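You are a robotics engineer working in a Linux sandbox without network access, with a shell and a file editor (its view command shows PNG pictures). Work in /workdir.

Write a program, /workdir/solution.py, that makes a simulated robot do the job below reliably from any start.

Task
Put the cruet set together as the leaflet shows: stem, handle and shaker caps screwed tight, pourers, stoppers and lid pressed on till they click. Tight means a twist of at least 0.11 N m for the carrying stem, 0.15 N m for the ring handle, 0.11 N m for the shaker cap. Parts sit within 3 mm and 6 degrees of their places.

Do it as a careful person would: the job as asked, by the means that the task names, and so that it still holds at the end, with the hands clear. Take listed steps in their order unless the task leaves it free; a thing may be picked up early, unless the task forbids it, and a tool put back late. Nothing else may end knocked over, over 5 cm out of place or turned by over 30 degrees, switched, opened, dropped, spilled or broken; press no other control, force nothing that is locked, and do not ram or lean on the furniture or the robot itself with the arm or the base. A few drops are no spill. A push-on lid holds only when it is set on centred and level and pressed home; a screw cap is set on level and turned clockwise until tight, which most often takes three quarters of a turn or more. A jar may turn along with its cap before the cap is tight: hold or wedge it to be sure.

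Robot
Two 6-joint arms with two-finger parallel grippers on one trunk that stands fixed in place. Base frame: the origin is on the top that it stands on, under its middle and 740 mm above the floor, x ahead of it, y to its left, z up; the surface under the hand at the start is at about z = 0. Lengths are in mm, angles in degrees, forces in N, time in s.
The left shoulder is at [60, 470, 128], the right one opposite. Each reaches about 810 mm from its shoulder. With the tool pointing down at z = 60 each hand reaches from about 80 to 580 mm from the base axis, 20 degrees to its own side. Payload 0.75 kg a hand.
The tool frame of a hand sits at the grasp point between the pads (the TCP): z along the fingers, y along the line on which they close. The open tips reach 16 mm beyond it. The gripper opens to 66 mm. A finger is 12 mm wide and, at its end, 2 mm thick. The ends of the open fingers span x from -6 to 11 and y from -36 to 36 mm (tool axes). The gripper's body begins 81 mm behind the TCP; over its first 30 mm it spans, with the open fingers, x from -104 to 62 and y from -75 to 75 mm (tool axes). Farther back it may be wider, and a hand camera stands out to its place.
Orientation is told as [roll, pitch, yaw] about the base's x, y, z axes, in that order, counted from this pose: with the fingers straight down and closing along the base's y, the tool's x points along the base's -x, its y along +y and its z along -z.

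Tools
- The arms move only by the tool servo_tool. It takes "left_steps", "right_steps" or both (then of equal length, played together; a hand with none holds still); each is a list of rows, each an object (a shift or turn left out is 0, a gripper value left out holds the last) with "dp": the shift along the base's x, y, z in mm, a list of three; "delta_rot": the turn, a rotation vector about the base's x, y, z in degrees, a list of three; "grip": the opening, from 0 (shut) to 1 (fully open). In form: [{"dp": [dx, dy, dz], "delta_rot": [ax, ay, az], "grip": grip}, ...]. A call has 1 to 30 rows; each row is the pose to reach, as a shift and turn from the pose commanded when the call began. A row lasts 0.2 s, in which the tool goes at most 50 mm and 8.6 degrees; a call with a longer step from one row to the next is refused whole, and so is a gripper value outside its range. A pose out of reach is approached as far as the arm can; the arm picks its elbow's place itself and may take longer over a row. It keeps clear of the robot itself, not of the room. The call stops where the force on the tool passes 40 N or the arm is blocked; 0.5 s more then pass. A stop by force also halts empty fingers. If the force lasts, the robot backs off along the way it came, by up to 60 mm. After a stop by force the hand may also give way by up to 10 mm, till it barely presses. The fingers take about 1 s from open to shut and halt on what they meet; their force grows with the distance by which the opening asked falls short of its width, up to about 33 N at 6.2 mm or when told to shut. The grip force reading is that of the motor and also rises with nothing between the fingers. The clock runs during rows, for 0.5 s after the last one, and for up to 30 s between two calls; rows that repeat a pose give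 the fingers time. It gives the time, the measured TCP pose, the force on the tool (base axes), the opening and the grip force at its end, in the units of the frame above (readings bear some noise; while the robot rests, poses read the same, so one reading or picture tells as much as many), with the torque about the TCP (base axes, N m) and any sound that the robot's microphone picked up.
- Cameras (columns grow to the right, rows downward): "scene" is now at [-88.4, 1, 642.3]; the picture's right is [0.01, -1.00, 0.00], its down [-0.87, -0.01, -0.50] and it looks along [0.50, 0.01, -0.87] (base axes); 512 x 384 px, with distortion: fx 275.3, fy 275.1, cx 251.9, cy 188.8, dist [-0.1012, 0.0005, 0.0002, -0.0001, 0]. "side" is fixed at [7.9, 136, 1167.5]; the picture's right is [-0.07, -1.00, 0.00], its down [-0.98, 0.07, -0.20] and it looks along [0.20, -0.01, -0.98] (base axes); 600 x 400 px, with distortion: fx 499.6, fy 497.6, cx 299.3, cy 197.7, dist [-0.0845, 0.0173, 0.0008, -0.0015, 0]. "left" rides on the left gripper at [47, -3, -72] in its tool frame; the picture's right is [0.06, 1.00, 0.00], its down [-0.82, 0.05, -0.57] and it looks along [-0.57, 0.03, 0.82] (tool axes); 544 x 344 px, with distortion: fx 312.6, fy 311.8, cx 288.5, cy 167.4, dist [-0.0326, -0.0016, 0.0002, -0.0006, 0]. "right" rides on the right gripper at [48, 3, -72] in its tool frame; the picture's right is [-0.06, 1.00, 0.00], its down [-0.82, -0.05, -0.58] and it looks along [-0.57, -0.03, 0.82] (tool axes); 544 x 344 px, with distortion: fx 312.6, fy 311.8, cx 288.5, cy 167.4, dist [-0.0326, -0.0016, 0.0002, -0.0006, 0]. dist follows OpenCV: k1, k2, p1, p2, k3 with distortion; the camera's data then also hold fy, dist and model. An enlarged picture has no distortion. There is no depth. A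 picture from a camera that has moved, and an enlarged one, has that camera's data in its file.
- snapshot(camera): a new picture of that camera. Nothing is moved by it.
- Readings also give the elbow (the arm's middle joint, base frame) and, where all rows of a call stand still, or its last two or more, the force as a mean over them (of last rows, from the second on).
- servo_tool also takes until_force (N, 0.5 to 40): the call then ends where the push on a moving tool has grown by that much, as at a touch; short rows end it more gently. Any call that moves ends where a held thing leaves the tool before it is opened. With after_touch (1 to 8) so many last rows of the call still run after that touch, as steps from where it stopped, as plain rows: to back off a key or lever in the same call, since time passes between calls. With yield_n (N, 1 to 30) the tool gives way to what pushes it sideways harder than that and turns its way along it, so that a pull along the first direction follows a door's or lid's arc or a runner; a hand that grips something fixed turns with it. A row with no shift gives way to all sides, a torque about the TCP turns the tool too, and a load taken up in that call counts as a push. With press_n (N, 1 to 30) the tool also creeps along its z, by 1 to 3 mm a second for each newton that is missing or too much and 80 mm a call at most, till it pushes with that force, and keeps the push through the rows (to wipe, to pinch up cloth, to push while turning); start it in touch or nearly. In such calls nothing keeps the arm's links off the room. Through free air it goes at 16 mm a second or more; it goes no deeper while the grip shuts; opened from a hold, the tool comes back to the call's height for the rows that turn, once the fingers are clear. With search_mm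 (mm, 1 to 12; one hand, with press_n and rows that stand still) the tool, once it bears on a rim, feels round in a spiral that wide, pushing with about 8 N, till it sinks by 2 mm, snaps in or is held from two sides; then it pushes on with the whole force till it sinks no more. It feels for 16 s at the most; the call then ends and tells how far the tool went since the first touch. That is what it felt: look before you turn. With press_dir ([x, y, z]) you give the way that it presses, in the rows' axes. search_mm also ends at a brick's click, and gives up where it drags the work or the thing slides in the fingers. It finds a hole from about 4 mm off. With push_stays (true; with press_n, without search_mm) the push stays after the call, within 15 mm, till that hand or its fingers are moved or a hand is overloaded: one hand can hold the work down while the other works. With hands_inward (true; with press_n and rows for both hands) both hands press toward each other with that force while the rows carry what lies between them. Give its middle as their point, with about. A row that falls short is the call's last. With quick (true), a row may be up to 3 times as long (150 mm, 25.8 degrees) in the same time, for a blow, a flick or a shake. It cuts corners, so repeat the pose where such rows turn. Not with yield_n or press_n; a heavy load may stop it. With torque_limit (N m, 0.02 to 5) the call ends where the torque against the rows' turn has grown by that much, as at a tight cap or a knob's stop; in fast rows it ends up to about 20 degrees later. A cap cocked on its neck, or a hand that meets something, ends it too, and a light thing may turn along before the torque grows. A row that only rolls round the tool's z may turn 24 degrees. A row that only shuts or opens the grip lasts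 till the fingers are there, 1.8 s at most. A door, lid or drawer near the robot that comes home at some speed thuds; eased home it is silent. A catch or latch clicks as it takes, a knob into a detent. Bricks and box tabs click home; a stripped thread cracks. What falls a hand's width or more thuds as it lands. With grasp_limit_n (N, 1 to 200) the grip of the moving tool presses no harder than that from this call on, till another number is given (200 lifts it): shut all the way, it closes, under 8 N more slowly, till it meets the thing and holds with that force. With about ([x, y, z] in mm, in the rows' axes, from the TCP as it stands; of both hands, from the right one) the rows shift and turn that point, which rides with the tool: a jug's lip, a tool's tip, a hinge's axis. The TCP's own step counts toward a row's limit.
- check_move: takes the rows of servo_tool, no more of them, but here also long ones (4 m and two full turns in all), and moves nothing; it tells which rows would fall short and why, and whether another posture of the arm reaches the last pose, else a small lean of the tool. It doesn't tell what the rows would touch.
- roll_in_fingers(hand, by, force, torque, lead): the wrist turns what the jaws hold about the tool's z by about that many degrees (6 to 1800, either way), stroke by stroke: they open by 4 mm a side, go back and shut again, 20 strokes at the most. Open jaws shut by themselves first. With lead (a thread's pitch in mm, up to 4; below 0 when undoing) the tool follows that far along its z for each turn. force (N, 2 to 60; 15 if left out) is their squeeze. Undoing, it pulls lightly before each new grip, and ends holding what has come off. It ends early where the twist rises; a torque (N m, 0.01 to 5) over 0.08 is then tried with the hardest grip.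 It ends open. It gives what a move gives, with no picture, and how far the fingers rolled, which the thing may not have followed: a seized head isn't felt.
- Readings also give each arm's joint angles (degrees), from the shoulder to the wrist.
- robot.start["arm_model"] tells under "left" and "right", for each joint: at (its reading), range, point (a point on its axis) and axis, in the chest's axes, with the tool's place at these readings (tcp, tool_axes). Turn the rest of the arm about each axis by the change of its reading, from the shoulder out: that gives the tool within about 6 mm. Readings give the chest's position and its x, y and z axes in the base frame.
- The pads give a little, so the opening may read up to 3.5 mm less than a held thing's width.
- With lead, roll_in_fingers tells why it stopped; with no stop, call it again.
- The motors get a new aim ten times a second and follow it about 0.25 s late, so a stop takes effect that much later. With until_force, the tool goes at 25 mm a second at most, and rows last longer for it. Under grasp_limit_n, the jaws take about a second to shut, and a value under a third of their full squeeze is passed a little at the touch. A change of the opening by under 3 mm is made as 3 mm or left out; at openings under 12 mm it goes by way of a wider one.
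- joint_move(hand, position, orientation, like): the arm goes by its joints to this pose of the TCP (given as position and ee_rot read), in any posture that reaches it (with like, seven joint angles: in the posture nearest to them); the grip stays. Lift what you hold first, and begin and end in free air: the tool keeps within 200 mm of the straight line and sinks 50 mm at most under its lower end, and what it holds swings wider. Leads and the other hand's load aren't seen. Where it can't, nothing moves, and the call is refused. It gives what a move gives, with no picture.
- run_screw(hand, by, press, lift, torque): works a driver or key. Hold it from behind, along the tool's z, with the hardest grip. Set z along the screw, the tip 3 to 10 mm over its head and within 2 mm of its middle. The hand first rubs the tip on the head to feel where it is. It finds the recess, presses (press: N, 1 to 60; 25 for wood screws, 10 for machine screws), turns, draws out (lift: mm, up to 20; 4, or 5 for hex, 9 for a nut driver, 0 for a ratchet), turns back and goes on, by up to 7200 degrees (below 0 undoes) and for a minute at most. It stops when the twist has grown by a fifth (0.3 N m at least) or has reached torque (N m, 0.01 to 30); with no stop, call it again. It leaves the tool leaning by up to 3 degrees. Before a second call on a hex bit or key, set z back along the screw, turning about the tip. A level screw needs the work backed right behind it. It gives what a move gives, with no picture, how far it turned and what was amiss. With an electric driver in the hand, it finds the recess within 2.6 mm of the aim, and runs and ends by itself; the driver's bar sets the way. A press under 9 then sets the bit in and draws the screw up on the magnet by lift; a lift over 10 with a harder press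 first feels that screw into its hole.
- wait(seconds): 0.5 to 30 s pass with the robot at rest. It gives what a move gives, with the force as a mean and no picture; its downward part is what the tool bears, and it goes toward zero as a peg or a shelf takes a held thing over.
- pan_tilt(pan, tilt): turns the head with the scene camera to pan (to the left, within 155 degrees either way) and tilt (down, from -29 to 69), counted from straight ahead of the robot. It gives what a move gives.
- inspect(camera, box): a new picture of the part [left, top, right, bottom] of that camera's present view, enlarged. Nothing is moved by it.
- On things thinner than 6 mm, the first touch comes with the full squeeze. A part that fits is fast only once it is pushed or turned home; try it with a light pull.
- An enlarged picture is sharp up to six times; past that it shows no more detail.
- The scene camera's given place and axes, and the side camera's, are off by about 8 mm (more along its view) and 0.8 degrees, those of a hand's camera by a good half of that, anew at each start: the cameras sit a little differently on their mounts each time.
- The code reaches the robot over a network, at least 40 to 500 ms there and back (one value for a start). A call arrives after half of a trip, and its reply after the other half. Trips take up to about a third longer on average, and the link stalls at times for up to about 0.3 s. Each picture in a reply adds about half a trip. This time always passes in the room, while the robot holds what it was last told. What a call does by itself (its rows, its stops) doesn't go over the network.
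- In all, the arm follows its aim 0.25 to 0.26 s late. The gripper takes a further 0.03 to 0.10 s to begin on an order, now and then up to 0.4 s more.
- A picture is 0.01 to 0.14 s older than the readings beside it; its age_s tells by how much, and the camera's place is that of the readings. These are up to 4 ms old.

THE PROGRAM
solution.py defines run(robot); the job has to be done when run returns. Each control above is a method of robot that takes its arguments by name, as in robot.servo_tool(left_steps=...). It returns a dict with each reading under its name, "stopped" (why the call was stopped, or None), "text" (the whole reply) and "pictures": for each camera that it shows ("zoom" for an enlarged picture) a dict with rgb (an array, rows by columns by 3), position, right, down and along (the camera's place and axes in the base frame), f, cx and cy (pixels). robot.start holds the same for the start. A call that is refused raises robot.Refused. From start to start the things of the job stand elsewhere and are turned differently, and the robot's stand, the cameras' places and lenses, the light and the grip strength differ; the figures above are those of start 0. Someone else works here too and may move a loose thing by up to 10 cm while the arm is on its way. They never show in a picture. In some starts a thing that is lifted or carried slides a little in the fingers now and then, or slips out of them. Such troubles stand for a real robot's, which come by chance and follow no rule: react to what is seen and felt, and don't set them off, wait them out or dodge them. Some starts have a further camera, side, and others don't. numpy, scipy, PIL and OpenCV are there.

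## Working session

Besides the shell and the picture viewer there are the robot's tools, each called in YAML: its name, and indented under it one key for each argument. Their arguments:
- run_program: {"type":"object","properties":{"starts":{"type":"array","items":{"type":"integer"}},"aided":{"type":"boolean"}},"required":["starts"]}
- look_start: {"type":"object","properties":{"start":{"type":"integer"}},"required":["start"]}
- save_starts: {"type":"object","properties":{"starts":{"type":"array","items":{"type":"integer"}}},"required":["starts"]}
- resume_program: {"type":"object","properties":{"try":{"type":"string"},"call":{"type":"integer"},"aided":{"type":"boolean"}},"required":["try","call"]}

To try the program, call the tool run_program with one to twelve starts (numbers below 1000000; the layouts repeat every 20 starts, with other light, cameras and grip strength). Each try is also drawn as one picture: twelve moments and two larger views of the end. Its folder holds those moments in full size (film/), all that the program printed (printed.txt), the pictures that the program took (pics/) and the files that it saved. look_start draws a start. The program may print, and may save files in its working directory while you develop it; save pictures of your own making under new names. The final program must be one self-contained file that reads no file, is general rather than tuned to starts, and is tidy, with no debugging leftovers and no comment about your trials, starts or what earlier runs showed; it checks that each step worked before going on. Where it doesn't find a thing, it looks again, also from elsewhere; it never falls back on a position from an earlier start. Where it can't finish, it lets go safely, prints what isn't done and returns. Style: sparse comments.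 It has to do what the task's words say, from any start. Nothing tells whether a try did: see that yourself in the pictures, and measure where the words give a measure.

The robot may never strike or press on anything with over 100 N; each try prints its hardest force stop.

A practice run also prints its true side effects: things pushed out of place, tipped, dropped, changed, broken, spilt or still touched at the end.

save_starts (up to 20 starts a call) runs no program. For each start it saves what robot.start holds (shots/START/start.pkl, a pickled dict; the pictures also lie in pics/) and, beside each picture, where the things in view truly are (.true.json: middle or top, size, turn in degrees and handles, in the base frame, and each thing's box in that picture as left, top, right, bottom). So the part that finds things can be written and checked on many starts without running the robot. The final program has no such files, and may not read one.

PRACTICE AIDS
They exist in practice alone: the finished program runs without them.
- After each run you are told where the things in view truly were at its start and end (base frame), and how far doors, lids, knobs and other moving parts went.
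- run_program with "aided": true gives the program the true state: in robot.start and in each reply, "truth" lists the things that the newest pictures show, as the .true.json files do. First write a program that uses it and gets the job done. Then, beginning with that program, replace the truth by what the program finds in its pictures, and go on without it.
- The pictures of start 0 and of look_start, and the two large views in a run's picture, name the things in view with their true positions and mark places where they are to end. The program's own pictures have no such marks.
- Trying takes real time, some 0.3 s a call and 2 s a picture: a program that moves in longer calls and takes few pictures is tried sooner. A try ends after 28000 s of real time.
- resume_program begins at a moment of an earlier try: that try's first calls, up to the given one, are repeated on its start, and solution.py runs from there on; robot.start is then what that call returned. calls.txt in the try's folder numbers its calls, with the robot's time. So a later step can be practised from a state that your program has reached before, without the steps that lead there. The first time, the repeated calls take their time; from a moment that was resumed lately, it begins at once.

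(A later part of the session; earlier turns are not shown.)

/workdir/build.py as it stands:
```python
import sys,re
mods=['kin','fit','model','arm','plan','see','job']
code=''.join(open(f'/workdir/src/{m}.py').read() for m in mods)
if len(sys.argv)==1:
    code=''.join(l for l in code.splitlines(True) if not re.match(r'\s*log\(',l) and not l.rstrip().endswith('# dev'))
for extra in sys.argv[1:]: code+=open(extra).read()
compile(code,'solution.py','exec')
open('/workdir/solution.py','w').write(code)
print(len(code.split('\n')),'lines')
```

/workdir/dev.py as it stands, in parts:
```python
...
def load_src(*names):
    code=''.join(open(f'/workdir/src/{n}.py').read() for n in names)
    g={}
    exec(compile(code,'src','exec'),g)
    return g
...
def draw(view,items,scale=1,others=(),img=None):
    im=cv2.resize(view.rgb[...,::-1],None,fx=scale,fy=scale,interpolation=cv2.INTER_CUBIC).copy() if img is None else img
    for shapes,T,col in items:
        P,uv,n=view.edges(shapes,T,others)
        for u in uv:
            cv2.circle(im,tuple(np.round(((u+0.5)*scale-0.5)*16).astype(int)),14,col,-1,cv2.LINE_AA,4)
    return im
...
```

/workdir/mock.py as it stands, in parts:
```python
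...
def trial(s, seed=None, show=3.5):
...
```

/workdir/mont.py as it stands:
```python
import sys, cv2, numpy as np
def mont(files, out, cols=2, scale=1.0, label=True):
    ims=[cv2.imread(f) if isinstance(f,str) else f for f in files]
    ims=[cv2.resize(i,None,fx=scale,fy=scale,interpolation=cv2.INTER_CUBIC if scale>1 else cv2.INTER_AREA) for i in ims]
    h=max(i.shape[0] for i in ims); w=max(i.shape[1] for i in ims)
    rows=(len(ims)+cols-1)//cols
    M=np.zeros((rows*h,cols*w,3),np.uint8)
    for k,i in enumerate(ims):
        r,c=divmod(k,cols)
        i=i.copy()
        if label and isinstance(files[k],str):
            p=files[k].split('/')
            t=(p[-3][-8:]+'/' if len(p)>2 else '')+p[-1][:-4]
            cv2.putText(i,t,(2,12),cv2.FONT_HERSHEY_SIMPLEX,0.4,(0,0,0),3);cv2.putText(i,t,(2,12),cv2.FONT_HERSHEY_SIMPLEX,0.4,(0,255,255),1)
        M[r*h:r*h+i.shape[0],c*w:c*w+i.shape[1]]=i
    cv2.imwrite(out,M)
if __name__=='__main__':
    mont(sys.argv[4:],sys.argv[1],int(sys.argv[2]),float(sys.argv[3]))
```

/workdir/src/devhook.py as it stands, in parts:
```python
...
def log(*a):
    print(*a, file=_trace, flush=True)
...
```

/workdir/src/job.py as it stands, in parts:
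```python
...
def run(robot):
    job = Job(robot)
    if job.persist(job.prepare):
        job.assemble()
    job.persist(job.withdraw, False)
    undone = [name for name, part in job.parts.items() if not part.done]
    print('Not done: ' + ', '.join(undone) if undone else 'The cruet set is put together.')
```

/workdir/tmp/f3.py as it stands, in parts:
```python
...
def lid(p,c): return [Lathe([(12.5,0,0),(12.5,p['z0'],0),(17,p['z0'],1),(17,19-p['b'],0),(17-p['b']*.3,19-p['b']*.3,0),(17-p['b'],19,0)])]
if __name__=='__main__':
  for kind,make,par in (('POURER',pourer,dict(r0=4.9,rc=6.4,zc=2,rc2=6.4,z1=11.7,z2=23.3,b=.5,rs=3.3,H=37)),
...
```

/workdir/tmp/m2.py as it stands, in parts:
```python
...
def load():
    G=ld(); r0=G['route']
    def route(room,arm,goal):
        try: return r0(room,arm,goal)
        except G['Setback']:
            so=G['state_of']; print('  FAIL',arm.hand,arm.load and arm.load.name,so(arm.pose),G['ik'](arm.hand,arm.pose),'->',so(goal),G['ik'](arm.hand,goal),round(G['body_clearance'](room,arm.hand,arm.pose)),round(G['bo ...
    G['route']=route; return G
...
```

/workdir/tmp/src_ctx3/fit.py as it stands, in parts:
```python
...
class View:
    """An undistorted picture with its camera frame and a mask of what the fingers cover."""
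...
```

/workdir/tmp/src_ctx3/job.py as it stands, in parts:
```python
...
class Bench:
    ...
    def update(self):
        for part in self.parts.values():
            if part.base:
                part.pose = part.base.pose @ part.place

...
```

```bash
cd /workdir
grep -v '^#' runs/020_start140/trace.txt | grep -v -E "^   (survey|seek|above|fit|     TEXT)" | cut -c1-210 | head -110
```

```text
SURVEY call 11 t 7.5 cpu 9.1 unknown [] off [('block', '<block 259,-60 z0-46 y4 t0 err [11.8 -3.4  0. ]>'), ('stem', '<stem 377,145 z4-134 y-87 t0 err [15.4  0.   0. ]>'), ('oil cruet', '<oil cruet 358,249 z4-1
CALIBRATED 12 [ -0.2  -0.3  -0.1   2.2  -0.2   1.1  -0.5  -0.6   0.6   0.5   1.3  -2.  -15.4   1.1  -0.3] 1.9242371393525135 <block 259,-60 z0-46 y4 t0 err [-3.6 -2.3  0. ]>
SURVEY call 50 t 90.1 cpu 8.6 unknown [] off [('vinegar cruet', '<vinegar cruet 376,-329 z4-96 y-82 t0 err [-6.1 -4.3  0. ]>'), ('vinegar pourer', '<vinegar pourer 277,-315 z3-31 y-122 t92 err [-6.5 -3.5  0.3]>
CHECKPOINT stem call 50 t 90.1
SURVEY call 56 t 90.1 cpu 1.9 unknown [] off [('vinegar cruet', '<vinegar cruet 376,-329 z4-96 y-82 t0 err [-6.  -4.4  0. ]>'), ('vinegar pourer', '<vinegar pourer 277,-315 z3-31 y-122 t92 err [-6.5 -3.5  0.3]>
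CHOOSE stem left -5 0.2 0.0 0.5 [377.1 142.2  68.4  -0.1   0.   -5. ] [253.1 -26.7  99.5 -71.2   0.   -5. ]
   found [-0.6 -0.8  0.5  0.   0.   0. ] <stem 377,145 z4-134 y-87 t0 err [-0.9 -3.6  0.4]>
   peck 0 [ 0.8 -0.5  7.3] mouth 11.0 across [ 0.9  0.3 -0. ]
   seated stem pecks 1 [0.7 0.1 3.3] [-0.  0.  1.]
   placed stem 0.69 [-0.4  0.1  4.1] <stem 256,-24 z39-169 y-158 t0 err [-3.6 -2.9  0.3]> <block 259,-60 z0-46 y5 t0 err [-3.6 -2.7  0. ]>
SCREW stem 3.8 right 0 [[216.0, -84.0]] [254.  -27.8 102.7 -43.5   0.    0. ]
   look [253.  -26.1  39.2] -71 <stem 256,-24 z39-169 y-158 t0 err [-3.  -2.1 -0.7]> <block 259,-60 z0-46 y5 t0 err [-3.5 -2.   0. ]>
   look [252.  -27.4  38.9] -71 <stem 256,-24 z39-169 y-158 t0 err [-4.  -3.4 -0.7]> <block 259,-60 z0-46 y5 t0 err [-4.5 -3.3  0. ]>
   stroke 100 100 twist 0.11 [-3.1 -0.7 -0.5] 
   stroke 100 200 twist 0.14 [-2.  -1.1 -0.4] 
   stroke 100 300 twist 0.13 [-2.5 -2.2 -0.7] 
   look [248.7 -30.4  38.3] -11 <stem 253,-27 z38-168 y-97 t0 err [-4.3 -3.4  0.2]> <block 256,-63 z0-46 y6 t0 err [-4.8 -3.3  0. ]>
   stroke 100 400 twist 0.1 [-3.  -0.1  1.1] 
   stroke 100 500 twist 0.16 [-1.7 -0.9  1.1] 
   stroke 100 600 twist 0.16 [-2.6 -2.7  1.1] 
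   look [245.5 -33.5  37.4] 49 <stem 249,-30 z37-167 y-36 t0 err [-3.5 -3.5  0.3]> <block 254,-66 z0-46 y7 t0 err [-6.  -3.4  0. ]>
   stroke 100 700 twist 0.14 [-3.1  0.2  0.7] 
   stroke 100 800 twist 0.14 [-0.9 -1.2  0.7] 
   stroke 100 900 twist 0.1 [-2.4 -3.6  0.5] 
   look [242.4 -37.1  36.7] 109 <stem 246,-34 z37-167 y24 t0 err [-3.6 -3.1 -0.5]> <block 252,-69 z0-46 y9 t0 err [-7.1 -4.   0. ]>
   stroke 100 1000 twist 0.17 [-3.2 -3.1 -1. ] 
   stroke 100 1100 twist 0.13 [-2.5 -3.7 -1. ] 
   stroke 100 1200 twist 0.13 [-3.  -2.6 -1.1] 
   look [238.8 -40.3  35.9] 169 <stem 242,-37 z36-166 y84 t0 err [-3.2 -3.3 -0.3]> <block 249,-73 z0-46 y10 t0 err [-7.7 -3.2  0. ]>
   stroke 100 1300 twist 0.08 [-3.4 -1.3  0.1] 
   stroke 70 1370 twist 0.14 [-1.8 -1.6 -0.1] 
   stroke 6 1376 twist 0.12 [-1.8 -1.7 -0. ] 
   stroke 6 1382 twist 0.1 [-1.6 -1.7 -0. ] 
   stroke 6 1388 twist 0.09 [-1.7 -1.8 -0. ] 
   stroke 6 1394 twist 0.12 [-1.6 -2.   0. ] 
   stroke 6 1400 twist 0.1 [-1.6 -2.1  0. ] 
   stroke 6 1406 twist 0.12 [-1.5 -2.2  0.2] 
   stroke 6 1412 twist 0.14 [-1.5 -2.4  0.2] 
   stroke 6 1418 twist 0.23 [-1.5 -2.6 -0. ] 
   stroke 6 1424 twist 0.25 [-1.6 -2.8  0. ] 
   stroke 6 1430 twist 0.31 [-1.5 -2.9  0. ] 
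   stroke 6 1436 twist 0.34 [-1.5 -2.8  0. ] 
   stroke 6 1442 twist 0.37 [-1.2 -2.9 -0.1] 
   look [236.4 -42.7  35.4] -73 <stem 239,-41 z35-165 y-151 t0 err [-2.6 -1.7 -0. ]> <block 246,-76 z0-46 y11 t0 err [-7.1 -2.6  0. ]>
CHECKPOINT oil_cruet call 158 t 305.4
SURVEY call 165 t 311.4 cpu 2.1 unknown [] off [('vinegar cruet', '<vinegar cruet 376,-329 z4-96 y-82 t0 err [-6.  -4.4 -0. ]>'), ('vinegar pourer', '<vinegar pourer 277,-315 z3-31 y-122 t92 err [-6.5 -3.5  0.3
CHOOSE oil cruet left 15 1.0 0.0 1.2 [356.2 254.6  57.6  79.1   0.   15. ] [172.9 -48.4  66.6 128.5   0.   15. ]
   found [-1.6 -0.3  1.8  0.   0.   0. ] <oil cruet 354,252 z4-109 y-87 t0 err [-0.3 -2.3  1.3]>
   peck 0 [ 1.  -1.7 17.9] mouth 22.0 across [-0.8 -0.6 -0. ]
   seated oil cruet pecks 1 [ 1.1 -1.5  1.1] [-0.  0.  1.]
   placed oil cruet 0.6 [-0.6  0.2  1.9] <oil cruet 177,-53 z13-118 y-37 t0 err [-2.6 -0.4  1.2]> <block 246,-76 z0-46 y11 t0 err [-2.5 -1.4  0. ]>
CHECKPOINT vinegar_cruet call 190 t 356.3
SURVEY call 198 t 365.8 cpu 1.9 unknown [] off [('vinegar cruet', '<vinegar cruet 376,-329 z4-96 y-82 t0 err [-6.1 -4.4 -0. ]>'), ('vinegar pourer', '<vinegar pourer 277,-315 z3-31 y-122 t92 err [-6.5 -3.5  0.3
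CHOOSE vinegar cruet right 10 0.4 0.0 0.0 [ 369.6 -329.7   53.9   93.6   -0.    10. ] [301.1 -33.5  63.  -34.3   0.   10. ]
   found [-0.2  0.7  1.6  0.   0.   0. ] <vinegar cruet 376,-329 z4-96 y-82 t0 err [-6.3 -3.7  1.5]>
   peck 0 [ 0.1  1.  17.1] mouth 22.0 across [0.6 0.8 0. ]
   seated vinegar cruet pecks 1 [-0.1  0.8  1.1] [-0. -0.  1.]
   placed vinegar cruet 0.63 [0.1 0.5 0.6] <vinegar cruet 302,-28 z13-105 y151 t0 err [-3.6 -2.1  1.1]> <block 246,-76 z0-46 y11 t0 err [-3.2 -1.4  0. ]>
CHECKPOINT oil_pourer call 224 t 410.2
SURVEY call 232 t 418.0 cpu 2.0 unknown [] off [('vinegar cruet', '<vinegar cruet 302,-28 z13-105 y151 t0 err [-4.  -3.4  0. ]>'), ('vinegar pourer', '<vinegar pourer 277,-316 z2-32 y-74 t92 err [-6.4 -3.   0.3
CHOOSE oil pourer left -5 0.2 0.0 0.9 [275.6 263.1  34.5  30.    0.   -5. ] [174.3 -55.2 136.5 -81.6   0.   -5. ]
   options [(0.52, 'up'), (0.52, 'up'), (0.22, 40), (0.21, -140), (0.21, -16), (0.21, 98), (0.21, -39)]
   found [-1.6 -1.9  1.3  0.   0.  -0. ] <oil pourer 274,263 z5-42 y-87 t0 err [-0.4 -2.  -0.1]>
   peck 0 [ 0.8 -0.6  8.2] mouth 12.0 across [ 0.9  0.4 -0. ]
   seated oil pourer pecks 1 [0.4 0.2 0. ] [0. 0. 1.]
   placed oil pourer 0.48 [ 0.2 -1.2 -0.4] <oil pourer 177,-53 z107-144 y180 t0 err [-3.6 -2.4 -0. ]> <oil cruet 177,-53 z13-118 y-38 t0 err [-3.8 -1.1 -0.5]>
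PRESS oil pourer 0.0 right [-0.  0.  0.]
   press 5 [-0.2 -0.7 -0.3  0.2  0.1 -0.1] [1.4, 1.1, 9.4]  
   press 10 [-0.4 -0.8 -0.3  0.  -0.  -0.1] [-0.9, -3.9, 10.7]  
   press 15 [-0.5 -0.8 -0.4 -0.1 -0.  -0.1] [-1.2, -4.9, 13.4]  
   press 20 [-0.5 -0.6 -0.5 -0.1 -0.  -0.1] [0.3, -0.2, 19.8]  
   press 25 [-0.7 -0.5 -0.6 -0.1  0.1 -0.1] [0.5, 1.0, 22.6]  
     TEXT heard: snap
   press 30 [-0.3 -0.5 -1.6 -0.1  0.1 -0. ] [0.5, -3.2, 22.3]  {'snap'}
CHECKPOINT vinegar_pourer call 272 t 486.8
SURVEY call 279 t 491.9 cpu 2.0 unknown [] off [('vinegar cruet', '<vinegar cruet 302,-28 z13-105 y151 t0 err [-4.  -3.4  0. ]>'), ('vinegar pourer', '<vinegar pourer 277,-316 z2-32 y-74 t92 err [-6.3 -3.   0.3
CHOOSE vinegar pourer right -69 6.0 1.1 0.1 [ 269.2 -324.4   28.1 -123.3   -9.    21.2] [303.9 -40.8 116.8 121.9   0.  -69. ]
   options [(0.8, -123), (0.8, -123), (0.36, 60), (0.25, 162), (0.23, -17), (0.2, 'up'), (0.19, 42)]
   found [-0.1  0.9 -1.2  2.  -1.3  0.7] <vinegar pourer 277,-316 z2-32 y-74 t92 err [-6.2 -2.2 -1.7]>
   peck 0 [0.7 0.9 7.6] mouth 12.0 across [-0.8 -0.5 -0. ]
   seated vinegar pourer pecks 1 [1.1 0.7 0.7] [-0. -0.  1.]
   placed vinegar pourer 0.7 [-0.6  0.8  0.9] <vinegar pourer 301,-28 z94-131 y-52 t0 err [-4.8 -1.7  1.3]> <vinegar cruet 302,-28 z13-105 y151 t0 err [-5.3 -2.4  0. ]>
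PRESS vinegar pourer 0.0 right [-45.   0.   0.]
   press 5 [-1.   0.  -0.1  0.1 -0.   0.2] [4.1, 8.7, 2.6]  
   press 10 [-1.1  0.  -0.2  0.1 -0.2  0.2] [4.0, 5.3, 5.2]  
   press 15 [-1.6 -1.3  0.1 -0.1  0.   0.2] [-0.5, -6.1, 5.3]  
   press 20 [-1.3 -0.3 -0.3  0.3 -0.2  0.2] [6.0, 8.4, 13.7]  
   press 25 [-1.4 -0.8 -0.3  0.1 -0.   0.1] [0.4, -1.2, 12.5]  
   press 30 [-1.6 -1.1 -0.3 -0.1  0.   0.1] [-1.2, -3.1, 14.5]  
   press 35 [-1.5 -0.8 -0.6  0.   0.   0.2] [0.9, 1.4, 20.1]  
     TEXT heard: snap
   press 40 [-1.7 -0.5 -1.6 -0.  -0.   0.2] [2.9, 2.5, 25.8]  {'snap'}
CHECKPOINT oil_stopper call 323 t 568.0
SURVEY call 330 t 573.8 cpu 1.9 unknown [] off [('vinegar stopper', '<vinegar stopper 322,-309 z2-22 y28 t90 err [-6.  -4.2 -0.2]>'), ('pepper shaker', '<pepper shaker 220,-367 z4-66 y-82 t0 err [-6.8 -4.1 -0.6
CHOOSE oil stopper left -10 0.7 0.0 0.1 [273.3 205.4  28.3  -0.    0.  -10. ] [174.1 -54.2 153.8 -81.5   0.  -10. ]
   options [(0.61, 'up'), (0.61, 'up'), (0.41, 88), (0.3, -93), (0.26, 0), (0.25, -141), (0.25, -21)]
   found [ 0.2 -1.3 -0.6  0.   0.   0. ] <oil stopper 274,207 z4-26 y-86 t0 err [ 0.2 -2.9 -0.7]>
   peck 0 [-0.6 -0.2 13.2] mouth 13.900000000000002 across [ 0.9  0.4 -0. ]
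   peck 1 [ 1.  -3.1 13.6] mouth 13.900000000000002 across [ 0.9  0.4 -0. ]
   peck 2 [ 0.1 -2.6 13.8] mouth 13.900000000000002 across [ 0.9  0.4 -0. ]
   peck 3 [ 0.6  0.1 13.4] mouth 13.900000000000002 across [ 0.9  0.4 -0. ]
   peck 4 [ 0.5 -2.9 13.5] mouth 13.900000000000002 across [ 0.9  0.4 -0. ]
   peck 5 [-0.6  0.7 13.2] mouth 13.900000000000002 across [ 0.9  0.4 -0. ]
   peck 6 [ 1.4 -1.3 12.3] mouth 13.900000000000002 across [ 0.9  0.4 -0. ]
   peck 7 [-0.6 -3.1 13.7] mouth 13.900000000000002 across [ 0.9  0.4 -0. ]
   peck 8 [ 0.5  1.2 13.5] mouth 13.900000000000002 across [ 0.9  0.4 -0. ]
   peck 9 [-0.4 -2.7 13.4] mouth 13.900000000000002 across [ 0.9  0.4 -0. ]
   peck 10 [-1.1  0.1 13.6] mouth 13.900000000000002 across [ 0.9  0.4 -0. ]
   peck 11 [ 0.7  0.6 13.8] mouth 13.900000000000002 across [ 0.9  0.4 -0. ]
SETBACK the oil stopper does not go into its place
```

```bash
cd /workdir; grep -v '^#' runs/020_start140/trace.txt | grep -v -E "^   (survey|seek|fit|     TEXT)" | awk '/oil stopper does not/{f=1} f' | grep -v "^   press" | cut -c1-170 | head -42; echo; awk '/^CHOOSE stem/{f=1} f' runs/020_start140/trace.txt | head -26 | cut -c1-250
```

```text
SETBACK the oil stopper does not go into its place
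SURVEY call 438 t 731.4 cpu 1.8 unknown [] off [('vinegar stopper', '<vinegar stopper 322,-309 z2-22 y28 t90 err [-6.  -4.2 -0.2]>'), ('pepper shaker', '<pepper shaker 22
   above 0 [-0.  0.] [ 0.1 -0.2 17.7]
   peck 0 [ 0.5 -0.7 12.6] mouth 13.900000000000002 across [ 0.6  0.8 -0. ]
   above 1 [ 0.6 -0.1] [ 1.1 -0.5 18.5]
   peck 1 [ 1.1 -0.   2.3] mouth 13.900000000000002 across [ 0.6  0.8 -0. ]
   seated oil stopper pecks 2 [ 1.3 -1.   0.3] [-0.  0.  1.]
   placed oil stopper 0.62 [ 0.  -0.6  0.5] <oil stopper 177,-54 z130-152 y-119 t0 err [-3.5 -1.6  0.7]> <oil pourer 177,-53 z106-143 y180 t0 err [-3.6 -1.9 -0.4]>
PRESS oil stopper 0.0 right [30.  0.  0.]
     TEXT heard: snap
CHECKPOINT vinegar_stopper call 475 t 794.9
SURVEY call 482 t 799.9 cpu 2.0 unknown [] off [('vinegar stopper', '<vinegar stopper 322,-309 z2-22 y28 t90 err [-6.  -4.2 -0.2]>'), ('pepper shaker', '<pepper shaker 22
CHOOSE vinegar stopper right 69 0.0 1.6 0.0 [ 314.1 -309.7   23.9  -61.9    0.   -20.9] [303.3 -42.4 131.3 -64.3   0.   69. ]
   options [(0.72, 117), (0.72, 117), (0.42, 'up'), (0.39, -63), (0.25, 156), (0.24, 135), (0.22, -76)]
   found [ 1.3  0.8 -0.4  2.6  1.4 -1.3] <vinegar stopper 322,-309 z2-22 y28 t90 err [-4.5 -3.3 -0.1]>
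   above 0 [-0.  0.] [ 0.1  0.2 16.8]
   peck 0 [-0.2  0.3  7.5] mouth 13.900000000000002 across [0.9 0.4 0. ]
   seated vinegar stopper pecks 1 [0.5 1.6 0.7] [ 0. -0.  1.]
   placed vinegar stopper 0.61 [ 0.3 -0.3  0.5] <vinegar stopper 301,-29 z117-139 y-55 t0 err [-3.4 -1.9  1.2]> <vinegar pourer 301,-29 z93-130 y-52 t0 err [-3.8 -1.7 -0.
PRESS vinegar stopper 0.0 right [-45.   0.   0.]
     TEXT heard: snap
CHECKPOINT salt_shaker call 522 t 862.0
SURVEY call 529 t 867.6 cpu 2.1 unknown [] off [('pepper shaker', '<pepper shaker 220,-367 z4-66 y-82 t0 err [-6.6 -4.2 -0.9]>'), ('pepper cap', '<pepper cap 211,-308 z4-
SETBACK neither arm can bring the salt shaker to its place
SURVEY call 536 t 872.0 cpu 2.0 unknown [] off [('pepper shaker', '<pepper shaker 220,-367 z4-66 y-82 t0 err [-6.5 -4.3 -1. ]>'), ('pepper cap', '<pepper cap 211,-308 z4-
SETBACK neither arm can bring the salt shaker to its place
SURVEY call 542 t 872.0 cpu 2.0 unknown [] off [('pepper shaker', '<pepper shaker 220,-367 z4-66 y-82 t0 err [-6.5 -4.4 -1.1]>'), ('pepper cap', '<pepper cap 211,-308 z4-
SETBACK neither arm can bring the salt shaker to its place
SURVEY call 548 t 872.0 cpu 2.1 unknown [] off [('pepper shaker', '<pepper shaker 220,-367 z4-66 y-82 t0 err [-6.4 -4.5 -1.2]>'), ('pepper cap', '<pepper cap 211,-308 z4-
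SETBACK neither arm can bring the salt shaker to its place
SURVEY call 554 t 872.0 cpu 2.1 unknown [] off [('pepper shaker', '<pepper shaker 220,-367 z4-66 y-82 t0 err [-6.4 -4.4 -1.3]>'), ('pepper cap', '<pepper cap 211,-308 z4-
SETBACK neither arm can bring the salt shaker to its place
SURVEY call 560 t 872.0 cpu 2.1 unknown [] off [('pepper shaker', '<pepper shaker 220,-367 z4-66 y-82 t0 err [-6.3 -4.5 -1.4]>'), ('pepper cap', '<pepper cap 211,-308 z4-
SETBACK neither arm can bring the salt shaker to its place
SURVEY call 566 t 872.0 cpu 2.2 unknown [] off [('pepper shaker', '<pepper shaker 220,-367 z4-66 y-82 t0 err [-6.2 -4.6 -1.5]>'), ('pepper cap', '<pepper cap 211,-308 z4-
SETBACK neither arm can bring the salt shaker to its place
END t 872.0 cpu 69.286998044

CHOOSE stem left -5 0.2 0.0 0.5 [377.1 142.2  68.4  -0.1   0.   -5. ] [253.1 -26.7  99.5 -71.2   0.   -5. ]
#57 t=108.1 servo_tool left n=22 [[134.3, -398.7, -71.2], [-0.0, -6.7, -19.8]]  -> p=[382.8, 147.0, 165.8] r=[1.7, -6.2, -1.8] F=[3.0, -1.4, 3.3] M=[0.04, 0.1, -0.03] w=65.9 g=0.1 
#58 t=109.3 servo_tool left n=1 [0.7]  -> p=[382.4, 147.4, 165.6] r=[1.8, -6.1, -1.7] F=[0.3, 1.1, 0.6] M=[-0.05, -0.04, -0.06] w=46.0 g=0.0 
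   fit 13 STEM call 59 share 0.59 n 265 moved [-0.7 -0.6  0.5  0.1  0.1 -0. ] at [376.  141.5   4.4]
   found [-0.6 -0.8  0.5  0.   0.   0. ] <stem 377,145 z4-134 y-87 t0 err [-0.9 -3.6  0.4]>
#60 t=110.8 servo_tool left n=1 [0.4]  -> p=[383.3, 148.3, 165.3] r=[2.0, -6.4, -1.6] F=[1.2, 0.4, 3.3] M=[0.1, 0.11, -0.09] w=25.0 g=0.0 
#61 t=112.5 servo_tool left n=5 [[-0.6, -0.9, -7.5], [-0.0, 0.0, -0.1]]  -> p=[382.3, 147.3, 159.9] r=[1.7, -6.3, -1.6] F=[0.8, -1.6, 3.6] M=[0.07, 0.05, -0.04] w=25.0 g=0.0 
#62 t=114.1 servo_tool left n=5 [[-1.9, -1.5, -2.7], [0.3, 0.1, -0.2]]  -> p=[380.4, 145.6, 157.6] r=[1.8, -6.3, -1.9] F=[2.2, -0.5, 4.3] M=[0.06, 0.12, -0.04] w=25.0 g=0.0 
#63 t=116.4 servo_tool left n=8 [[-0.0, -0.9, -82.1], [-0.1, 0.1, -0.5]]  -> p=[379.7, 144.1, 76.3] r=[1.6, -6.3, -2.2] F=[2.1, -0.2, 2.6] M=[0.03, 0.12, -0.03] w=25.0 g=0.1 
#64 t=118.1 servo_tool left n=5 [[-0.0, -0.0, -2.0], [-0.0, 0.0, -0.0]]  -> p=[378.9, 144.6, 74.3] r=[1.8, -6.2, -2.3] F=[-0.3, -0.3, 3.2] M=[0.04, 0.1, 0.09] w=25.0 g=0.0 
#65 t=119.7 servo_tool left n=5 [[0.6, 0.8, -1.2], [0.1, 0.1, -0.1]]  -> p=[378.9, 144.9, 71.5] r=[2.0, -6.0, -2.7] F=[-1.2, 0.8, 2.4] M=[0.0, 0.03, 0.09] w=25.0 g=0.0 
#66 t=120.7 servo_tool left n=2 [[-0.0, -0.1, -6.0], [-0.0, 0.0, -0.0]]  -> p=[379.5, 143.9, 66.1] r=[2.0, -6.0, -2.8] F=[0.9, -0.8, 3.3] M=[0.08, 0.05, 0.06] w=25.0 g=0.1 
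#67 t=122.1 servo_tool left n=3 [0.0]  -> p=[379.2, 144.4, 65.6] r=[2.0, -6.0, -2.8] F=[0.2, -1.0, 5.7] M=[0.01, 0.13, 0.02] w=14.8 g=31.7 
   fit 14 STEM call 68 share 0.56 n 52 moved [ 0.2  0.9  0.5  0.8  0.2 -0.1] at [376.2 140.9   5. ]
#69 t=124.3 servo_tool left n=7 [[0.1, 0.3, 30.0], [0.0, -0.1, 0.2]]  -> p=[376.0, 148.2, 79.6] r=[3.5, -4.6, -2.7] F=[0.2, -0.3, -5.8] M=[-0.01, -0.12, 0.06] w=14.8 g=31.8 
   fit 15 STEM call 70 share 0.72 n 53 moved [ 1.2 -0.6 -0.4 -0.5 -1.2  0.1] at [372.4 145.9  18.9]
#71 t=128.4 servo_tool left n=16 [[-121.8, -168.0, 38.2], [2.0, 1.5, -70.4]]  -> p=[256.2, -20.4, 126.2] r=[2.1, -2.6, -72.7] F=[-5.7, 13.2, -4.0] M=[-0.08, -0.1, 0.1] w=14.8 g=32.3 
   fit 16 STEM call 72 share 0.77 n 54 moved [-0.  -0.2 -0.2 -0.3 -0.   0. ] at [250.5 -23.1  66.3]
   fit 17 BLOCK call 73 share 0.83 n 220 moved [ 0.1 -0.5  0.3 -0.1 -0.2  0.1] at [255.5 -62.8   0.3]
#74 t=130.5 servo_tool left n=5 [[0.1, -0.9, -19.6], [0.3, 0.0, -0.1]]  -> p=[258.5, -24.0, 109.8] r=[2.3, -3.0, -72.9] F=[-1.0, 3.0, 1.4] M=[-0.09, 0.04, 0.08] w=14.8 g=31.9 
#75 t=132.1 servo_tool left n=5 [[-0.9, 0.1, 0.8], [-0.0, 0.2, -0.2]]  -> p=[257.9, -24.0, 111.2] r=[2.1, -2.9, -73.2] F=[0.9, -2.4, 2.6] M=[0.13, -0.04, 0.08] w=14.8 g=31.9 
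   above 0 [-0.  0.] [ 0.4 -0.  15.5]
#76 t=133.7 servo_tool left n=5 [[0.0, -0.2, -11.0], [-0.0, 0.0, -0.1]]  -> p=[258.2, -24.2, 103.0] r=[2.1, -3.1, -73.3] F=[0.6, -1.5, 3.3] M=[0.14, -0.01, 0.07] w=14.8 g=31.7 
   peck 0 [ 0.8 -0.5  7.3] mouth 11.0 across [ 0.9  0.3 -0. ]
#77 t=135.2 servo_tool left n=4 [[0.0, -0.1, -6.0], [-0.0, 0.0, -0.0]]  -> p=[258.1, -23.7, 99.0] r=[2.1, -3.0, -73.3] F=[0.8, 0.2, 6.0] M=[0.04, 0.07, 0.02] w=14.8 g=31.9 
   seated stem pecks 1 [0.7 0.1 3.3] [-0.  0.  1.]
```

```bash
cd /workdir; cat > showfit.py <<'E'
"""python3 showfit.py RUN out cols scale n1 n2 ... : draws saved fits (yellow guess, magenta fit)"""
from dev import *
G=load_src('kin','fit','model'); globals().update(G)
def loadfit(run,n):
    D=pickle.load(open(f'/workdir/runs/{run}/fits/{n if isinstance(n,str) else "%03d"%n}.pkl','rb'))
    v=View(dict(rgb=cv2.imdecode(D['jpg'],1),f=D['f'],cx=D['centre'][0]+.5,cy=D['centre'][1]+.5),D['camera']); v.covered=cv2.imdecode(D['covered'],0)
    D['view']=v
    if 'kind' in D: D['shapes']=G[D['kind'][0]].shapes; D['screen']=[(G[k].shapes,T) for k,T in D['others']]
    return D
def picture(run,n,guess=True):
    D=loadfit(run,n); v=D['view']
    if 'things' in D: return draw(v,[(G[k].shapes,T,(255,0,255)) for _,k,T in D['things']])
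    im=draw(v,[(D['shapes'],D['guess'],(0,255,255))]*guess+[(D['shapes'],D['pose'],(255,0,255))],others=D['screen'])
    im[v.covered>0]=im[v.covered>0]//2+np.array([40,0,0],np.uint8)
    cv2.putText(im,f"{n} {D['share']:.2f}",(3,16),0,0.6,(0,0,255),2); return im
if __name__=='__main__':
    run,out,cols,scale=sys.argv[1:5]; ims=[]
    for n in sys.argv[5:]:
        if ':' in n: run,n=n.split(':')
        ims.append(picture(run,int(n) if n.isdigit() else n))
    mont(ims,out,int(cols),float(scale))
E
for s in 140 142 153 155; do echo == $s; grep -E "^   fit " runs/020_start$s/trace.txt | awk '{k=$3; s[k]=s[k]" "$7} END{for(k in s) print k, substr(s[k],1,150)}'; done; awk '/^CHOOSE oil stopper/{f=1} f' runs/020_start140/trace.txt | grep "^   fit" | head -8 | cut -c1-150; grep -B2 SETBACK runs/020_start153/trace.txt | grep -v '^#' | head -4 | cut -c1-200;  grep -B2 "SETBACK the ring" runs/020_start142/trace.txt | grep -v '^#' | head -4 | cut -c1-200; grep -B2 "not where" runs/020_start155/trace.txt | grep fit | cut -c1-200
```

```text
== 140
BLOCK  0.87 0.91 0.91 0.91 0.91 0.91 0.88 0.91 0.90 0.91 0.91 0.90 0.83 0.88 0.82
VINEGAR_POURER  0.80 0.73 0.83 0.77 0.70 0.53 0.58
OIL  0.78 0.72 0.71 0.68 0.60 0.60
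STOPPER  0.61 0.80 0.83 0.80 0.76 0.76 0.73 0.79 0.72 0.75 0.75 0.80 0.76 0.81 0.72 0.76 0.79 0.76 0.62 0.51 0.72 0.71 0.80 0.81 0.61 0.53
OIL_POURER  0.52 0.55 0.57 0.57 0.48 0.43 0.44 0.46 0.44 0.45
VINEGAR  0.60 0.73 0.69 0.76 0.63 0.88
STEM  0.59 0.56 0.72 0.77 0.69 0.68 0.81 0.81 0.84 0.82 0.79 0.67
== 142
BLOCK  0.43 0.88 0.90 0.92 0.91 0.90 0.91 0.85 0.89 0.86 0.90 0.90 0.95 0.86 0.80 0.78 0.76 0.78 0.78 0.79 0.77 0.85 0.85 0.77 0.74 0.79
LID  0.91 0.89 0.97 0.85 0.74 0.77
VINEGAR_POURER  0.58 0.62 0.65 0.68 0.56 0.54 0.61 0.68 0.62 0.65
POT  0.87 0.84 0.74 0.68 0.79 0.80 0.80 0.88
SHAKER  0.63 0.68 0.66 0.74 0.74 0.69 0.72 0.70 0.73 0.68 0.72 0.70 0.70 0.74 0.70 0.66 0.75 0.70 0.68 0.73 0.69 0.76 0.72 0.75 0.74 0.71 0.76 0.74 0.64 0.64
RING  0.57 0.68 0.63 0.63 0.63 0.60 0.59 0.65 0.67 0.68 0.73 0.69 0.60 0.66 0.71 0.68 0.68 0.65 0.66 0.39 0.28 0.28 0.30 0.28 0.30 0.31
OIL  0.89 0.63 0.65 0.65 0.76 0.75 0.75
CAP  0.78 0.88 0.80 0.81 0.75 0.71 0.69 0.45 0.75 0.68 0.66 0.49 0.74 0.61 0.80 0.80 0.75 0.75 0.77 0.80 0.79 0.80 0.80 0.71
STOPPER  0.06 0.59 0.65 0.58 0.72 0.74 0.66 0.71 0.73 0.72 0.70 0.70 0.71 0.71 0.72 0.73 0.72 0.70 0.73 0.57 0.46 0.75 0.54 0.65 0.61 0.63 0.60 0.60 0.64 0.63
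OIL_POURER  0.57 0.54 0.55 0.61 0.62 0.65 0.62 0.63 0.55 0.43 0.46 0.54 0.59 0.45
VINEGAR  0.62 0.76 0.71 0.69 0.72 0.62 0.69
STEM  0.60 0.75 0.82 0.87 0.82 0.71 0.67 0.81 0.79 0.76 0.79 0.71 0.64 0.67 0.65
== 153
BLOCK  0.91 0.90 0.90 0.92 0.91 0.91 0.91 0.92 0.91 0.90 0.91 0.89 0.76 0.67 0.68 0.67 0.90
OIL  0.74 0.63 0.65 0.62 0.68 0.67 0.68 0.65 0.68 0.67 0.66 0.66 0.69 0.00 0.00 0.00 0.00 0.00 0.00 0.00
OIL_POURER  0.73 0.62 0.76 0.72 0.75 0.71 0.75 0.70 0.71 0.69 0.63 0.74 0.71 0.73 0.69 0.75 0.70 0.72 0.70 0.66 0.72 0.74 0.75
VINEGAR  0.60 0.57 0.50 0.66 0.67 0.63 0.63 0.65
STEM  0.57 0.45 0.72 0.73 0.66 0.65 0.78 0.79 0.79 0.77 0.78 0.67
== 155
BLOCK  0.93 0.90 0.91 0.92 0.94 0.92 0.88 0.94 0.92 0.91 0.93 0.95 0.89 0.94 0.87
VINEGAR_POURER  0.69 0.74 0.75 0.76 0.62 0.57 0.71
SHAKER  0.66 0.71 0.70 0.74 0.78 0.76
OIL  0.88 0.70 0.71 0.78 0.76 0.00 0.00 0.00 0.83 0.95 0.96 0.97 0.86
STOPPER  0.62 0.73 0.67 0.72 0.72 0.74 0.73 0.72 0.75 0.73 0.75 0.73 0.71 0.74 0.74 0.75 0.79 0.78 0.60 0.55 0.76 0.61 0.68 0.70 0.65 0.62 0.63
OIL_POURER  0.78 0.69 0.75 0.74 0.78 0.70 0.78 0.68 0.70 0.76 0.67 0.67 0.71 0.63 0.69 0.60 0.67 0.66 0.72 0.68 0.70 0.73 0.68 0.71 0.72 0.69 0.68 0.63 0.57 0.63
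VINEGAR  0.59 0.66 0.57 0.80 0.81 0.67 0.65
STEM  0.62 0.64 0.65 0.84 0.78 0.65 0.76 0.80 0.78 0.74 0.32 0.76 0.76 0.75 0.75
   fit 52 STOPPER call 333 share 0.61 n 158 moved [ 0.3 -1.3 -0.7  0.1 -0.  -0.1] at [274.3 204.1   3.3]
   fit 53 STOPPER call 339 share 0.80 n 95 moved [-0.3  0.1  1.   0.6 -2.7 -0.1] at [273.8 204.    4.8]
   fit 54 STOPPER call 341 share 0.83 n 95 moved [-0.  0. -0.  0.  0. -0.] at [270.2 209.1  25.5]
   fit 55 STOPPER call 343 share 0.80 n 98 moved [-0.1  0.1  0.3 -0.2 -0.1 -0. ] at [175.3 -53.2 165.9]
   fit 56 OIL_POURER call 344 share 0.44 n 267 moved [-1.   0.2  0.9 -0.  -0.1 -0.2] at [173.1 -54.6 106.9]
   fit 57 STOPPER call 353 share 0.76 n 97 moved [-0.   0.   0.1 -0.  -0.1 -0. ] at [170.7 -52.2 162.1]
   fit 58 STOPPER call 360 share 0.76 n 97 moved [ 0.  -0.1 -0.2  0.1  0.1  0. ] at [171.9 -53.1 154. ]
   fit 59 STOPPER call 367 share 0.73 n 97 moved [ 0.  0.  0.  0. -0. -0.] at [170.7 -53.4 153.2]
   fit 54 OIL_POURER call 328 share 0.72 n 249 moved [-0.   0.  -0.   0.3  0.1 -0. ] at [282.1  81.  142.2]
   fit 55 OIL call 329 share 0.00 n 0 moved [0. 0. 0. 0. 0. 0.] at [280.8  78.3  13. ]
SETBACK the oil cruet is not where it was seen
--
   fit 232 RING call 1506 share 0.39 n 129 moved [-0.1  0.  -0.  -0.1 -0.6  0.3] at [361.3 -59.  155. ]
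SETBACK the ring is not where it was seen
--
   fit 233 RING call 1518 share 0.28 n 191 moved [ 1.3  1.9  0.3 -0.  -0.   2.5] at [364.  -57.1 155.3]
   fit 23 STEM call 133 share 0.32 n 127 moved [-1.8  1.8 -0.2 -0.2  0.7  0.1] at [316.1  26.2  36.3]
   fit 44 OIL_POURER call 279 share 0.74 n 239 moved [-0.  -0.1  0.   0.1 -0.2  0. ] at [371.    4.2 138.8]
   fit 45 OIL call 280 share 0.00 n 0 moved [0. 0. 0. 0. 0. 0.] at [370.1   2.7  13. ]
   fit 47 OIL_POURER call 292 share 0.70 n 236 moved [-0.1 -0.2  0.   0.4  0.4 -0. ] at [371.7   5.1 139.7]
   fit 48 OIL call 293 share 0.00 n 0 moved [0. 0. 0. 0. 0. 0.] at [370.1   2.7  13. ]
   fit 50 OIL_POURER call 305 share 0.68 n 236 moved [-0.1 -0.1  0.   0.4  0.3 -0. ] at [370.1   5.2 139.9]
   fit 51 OIL call 306 share 0.00 n 0 moved [0. 0. 0. 0. 0. 0.] at [370.1   2.7  13. ]
```

```bash
cd /workdir && ls && wc -l src/*.py
```

```text
build.py
dev.py
dimfit.py
exp
mock.py
mont.py
pics
runs
shots
showfit.py
solution.py
src
start0
tmp
  184 src/arm.py
  107 src/devhook.py
  278 src/fit.py
  635 src/job.py
  145 src/kin.py
  164 src/model.py
  159 src/plan.py
  193 src/see.py
 1865 total
```

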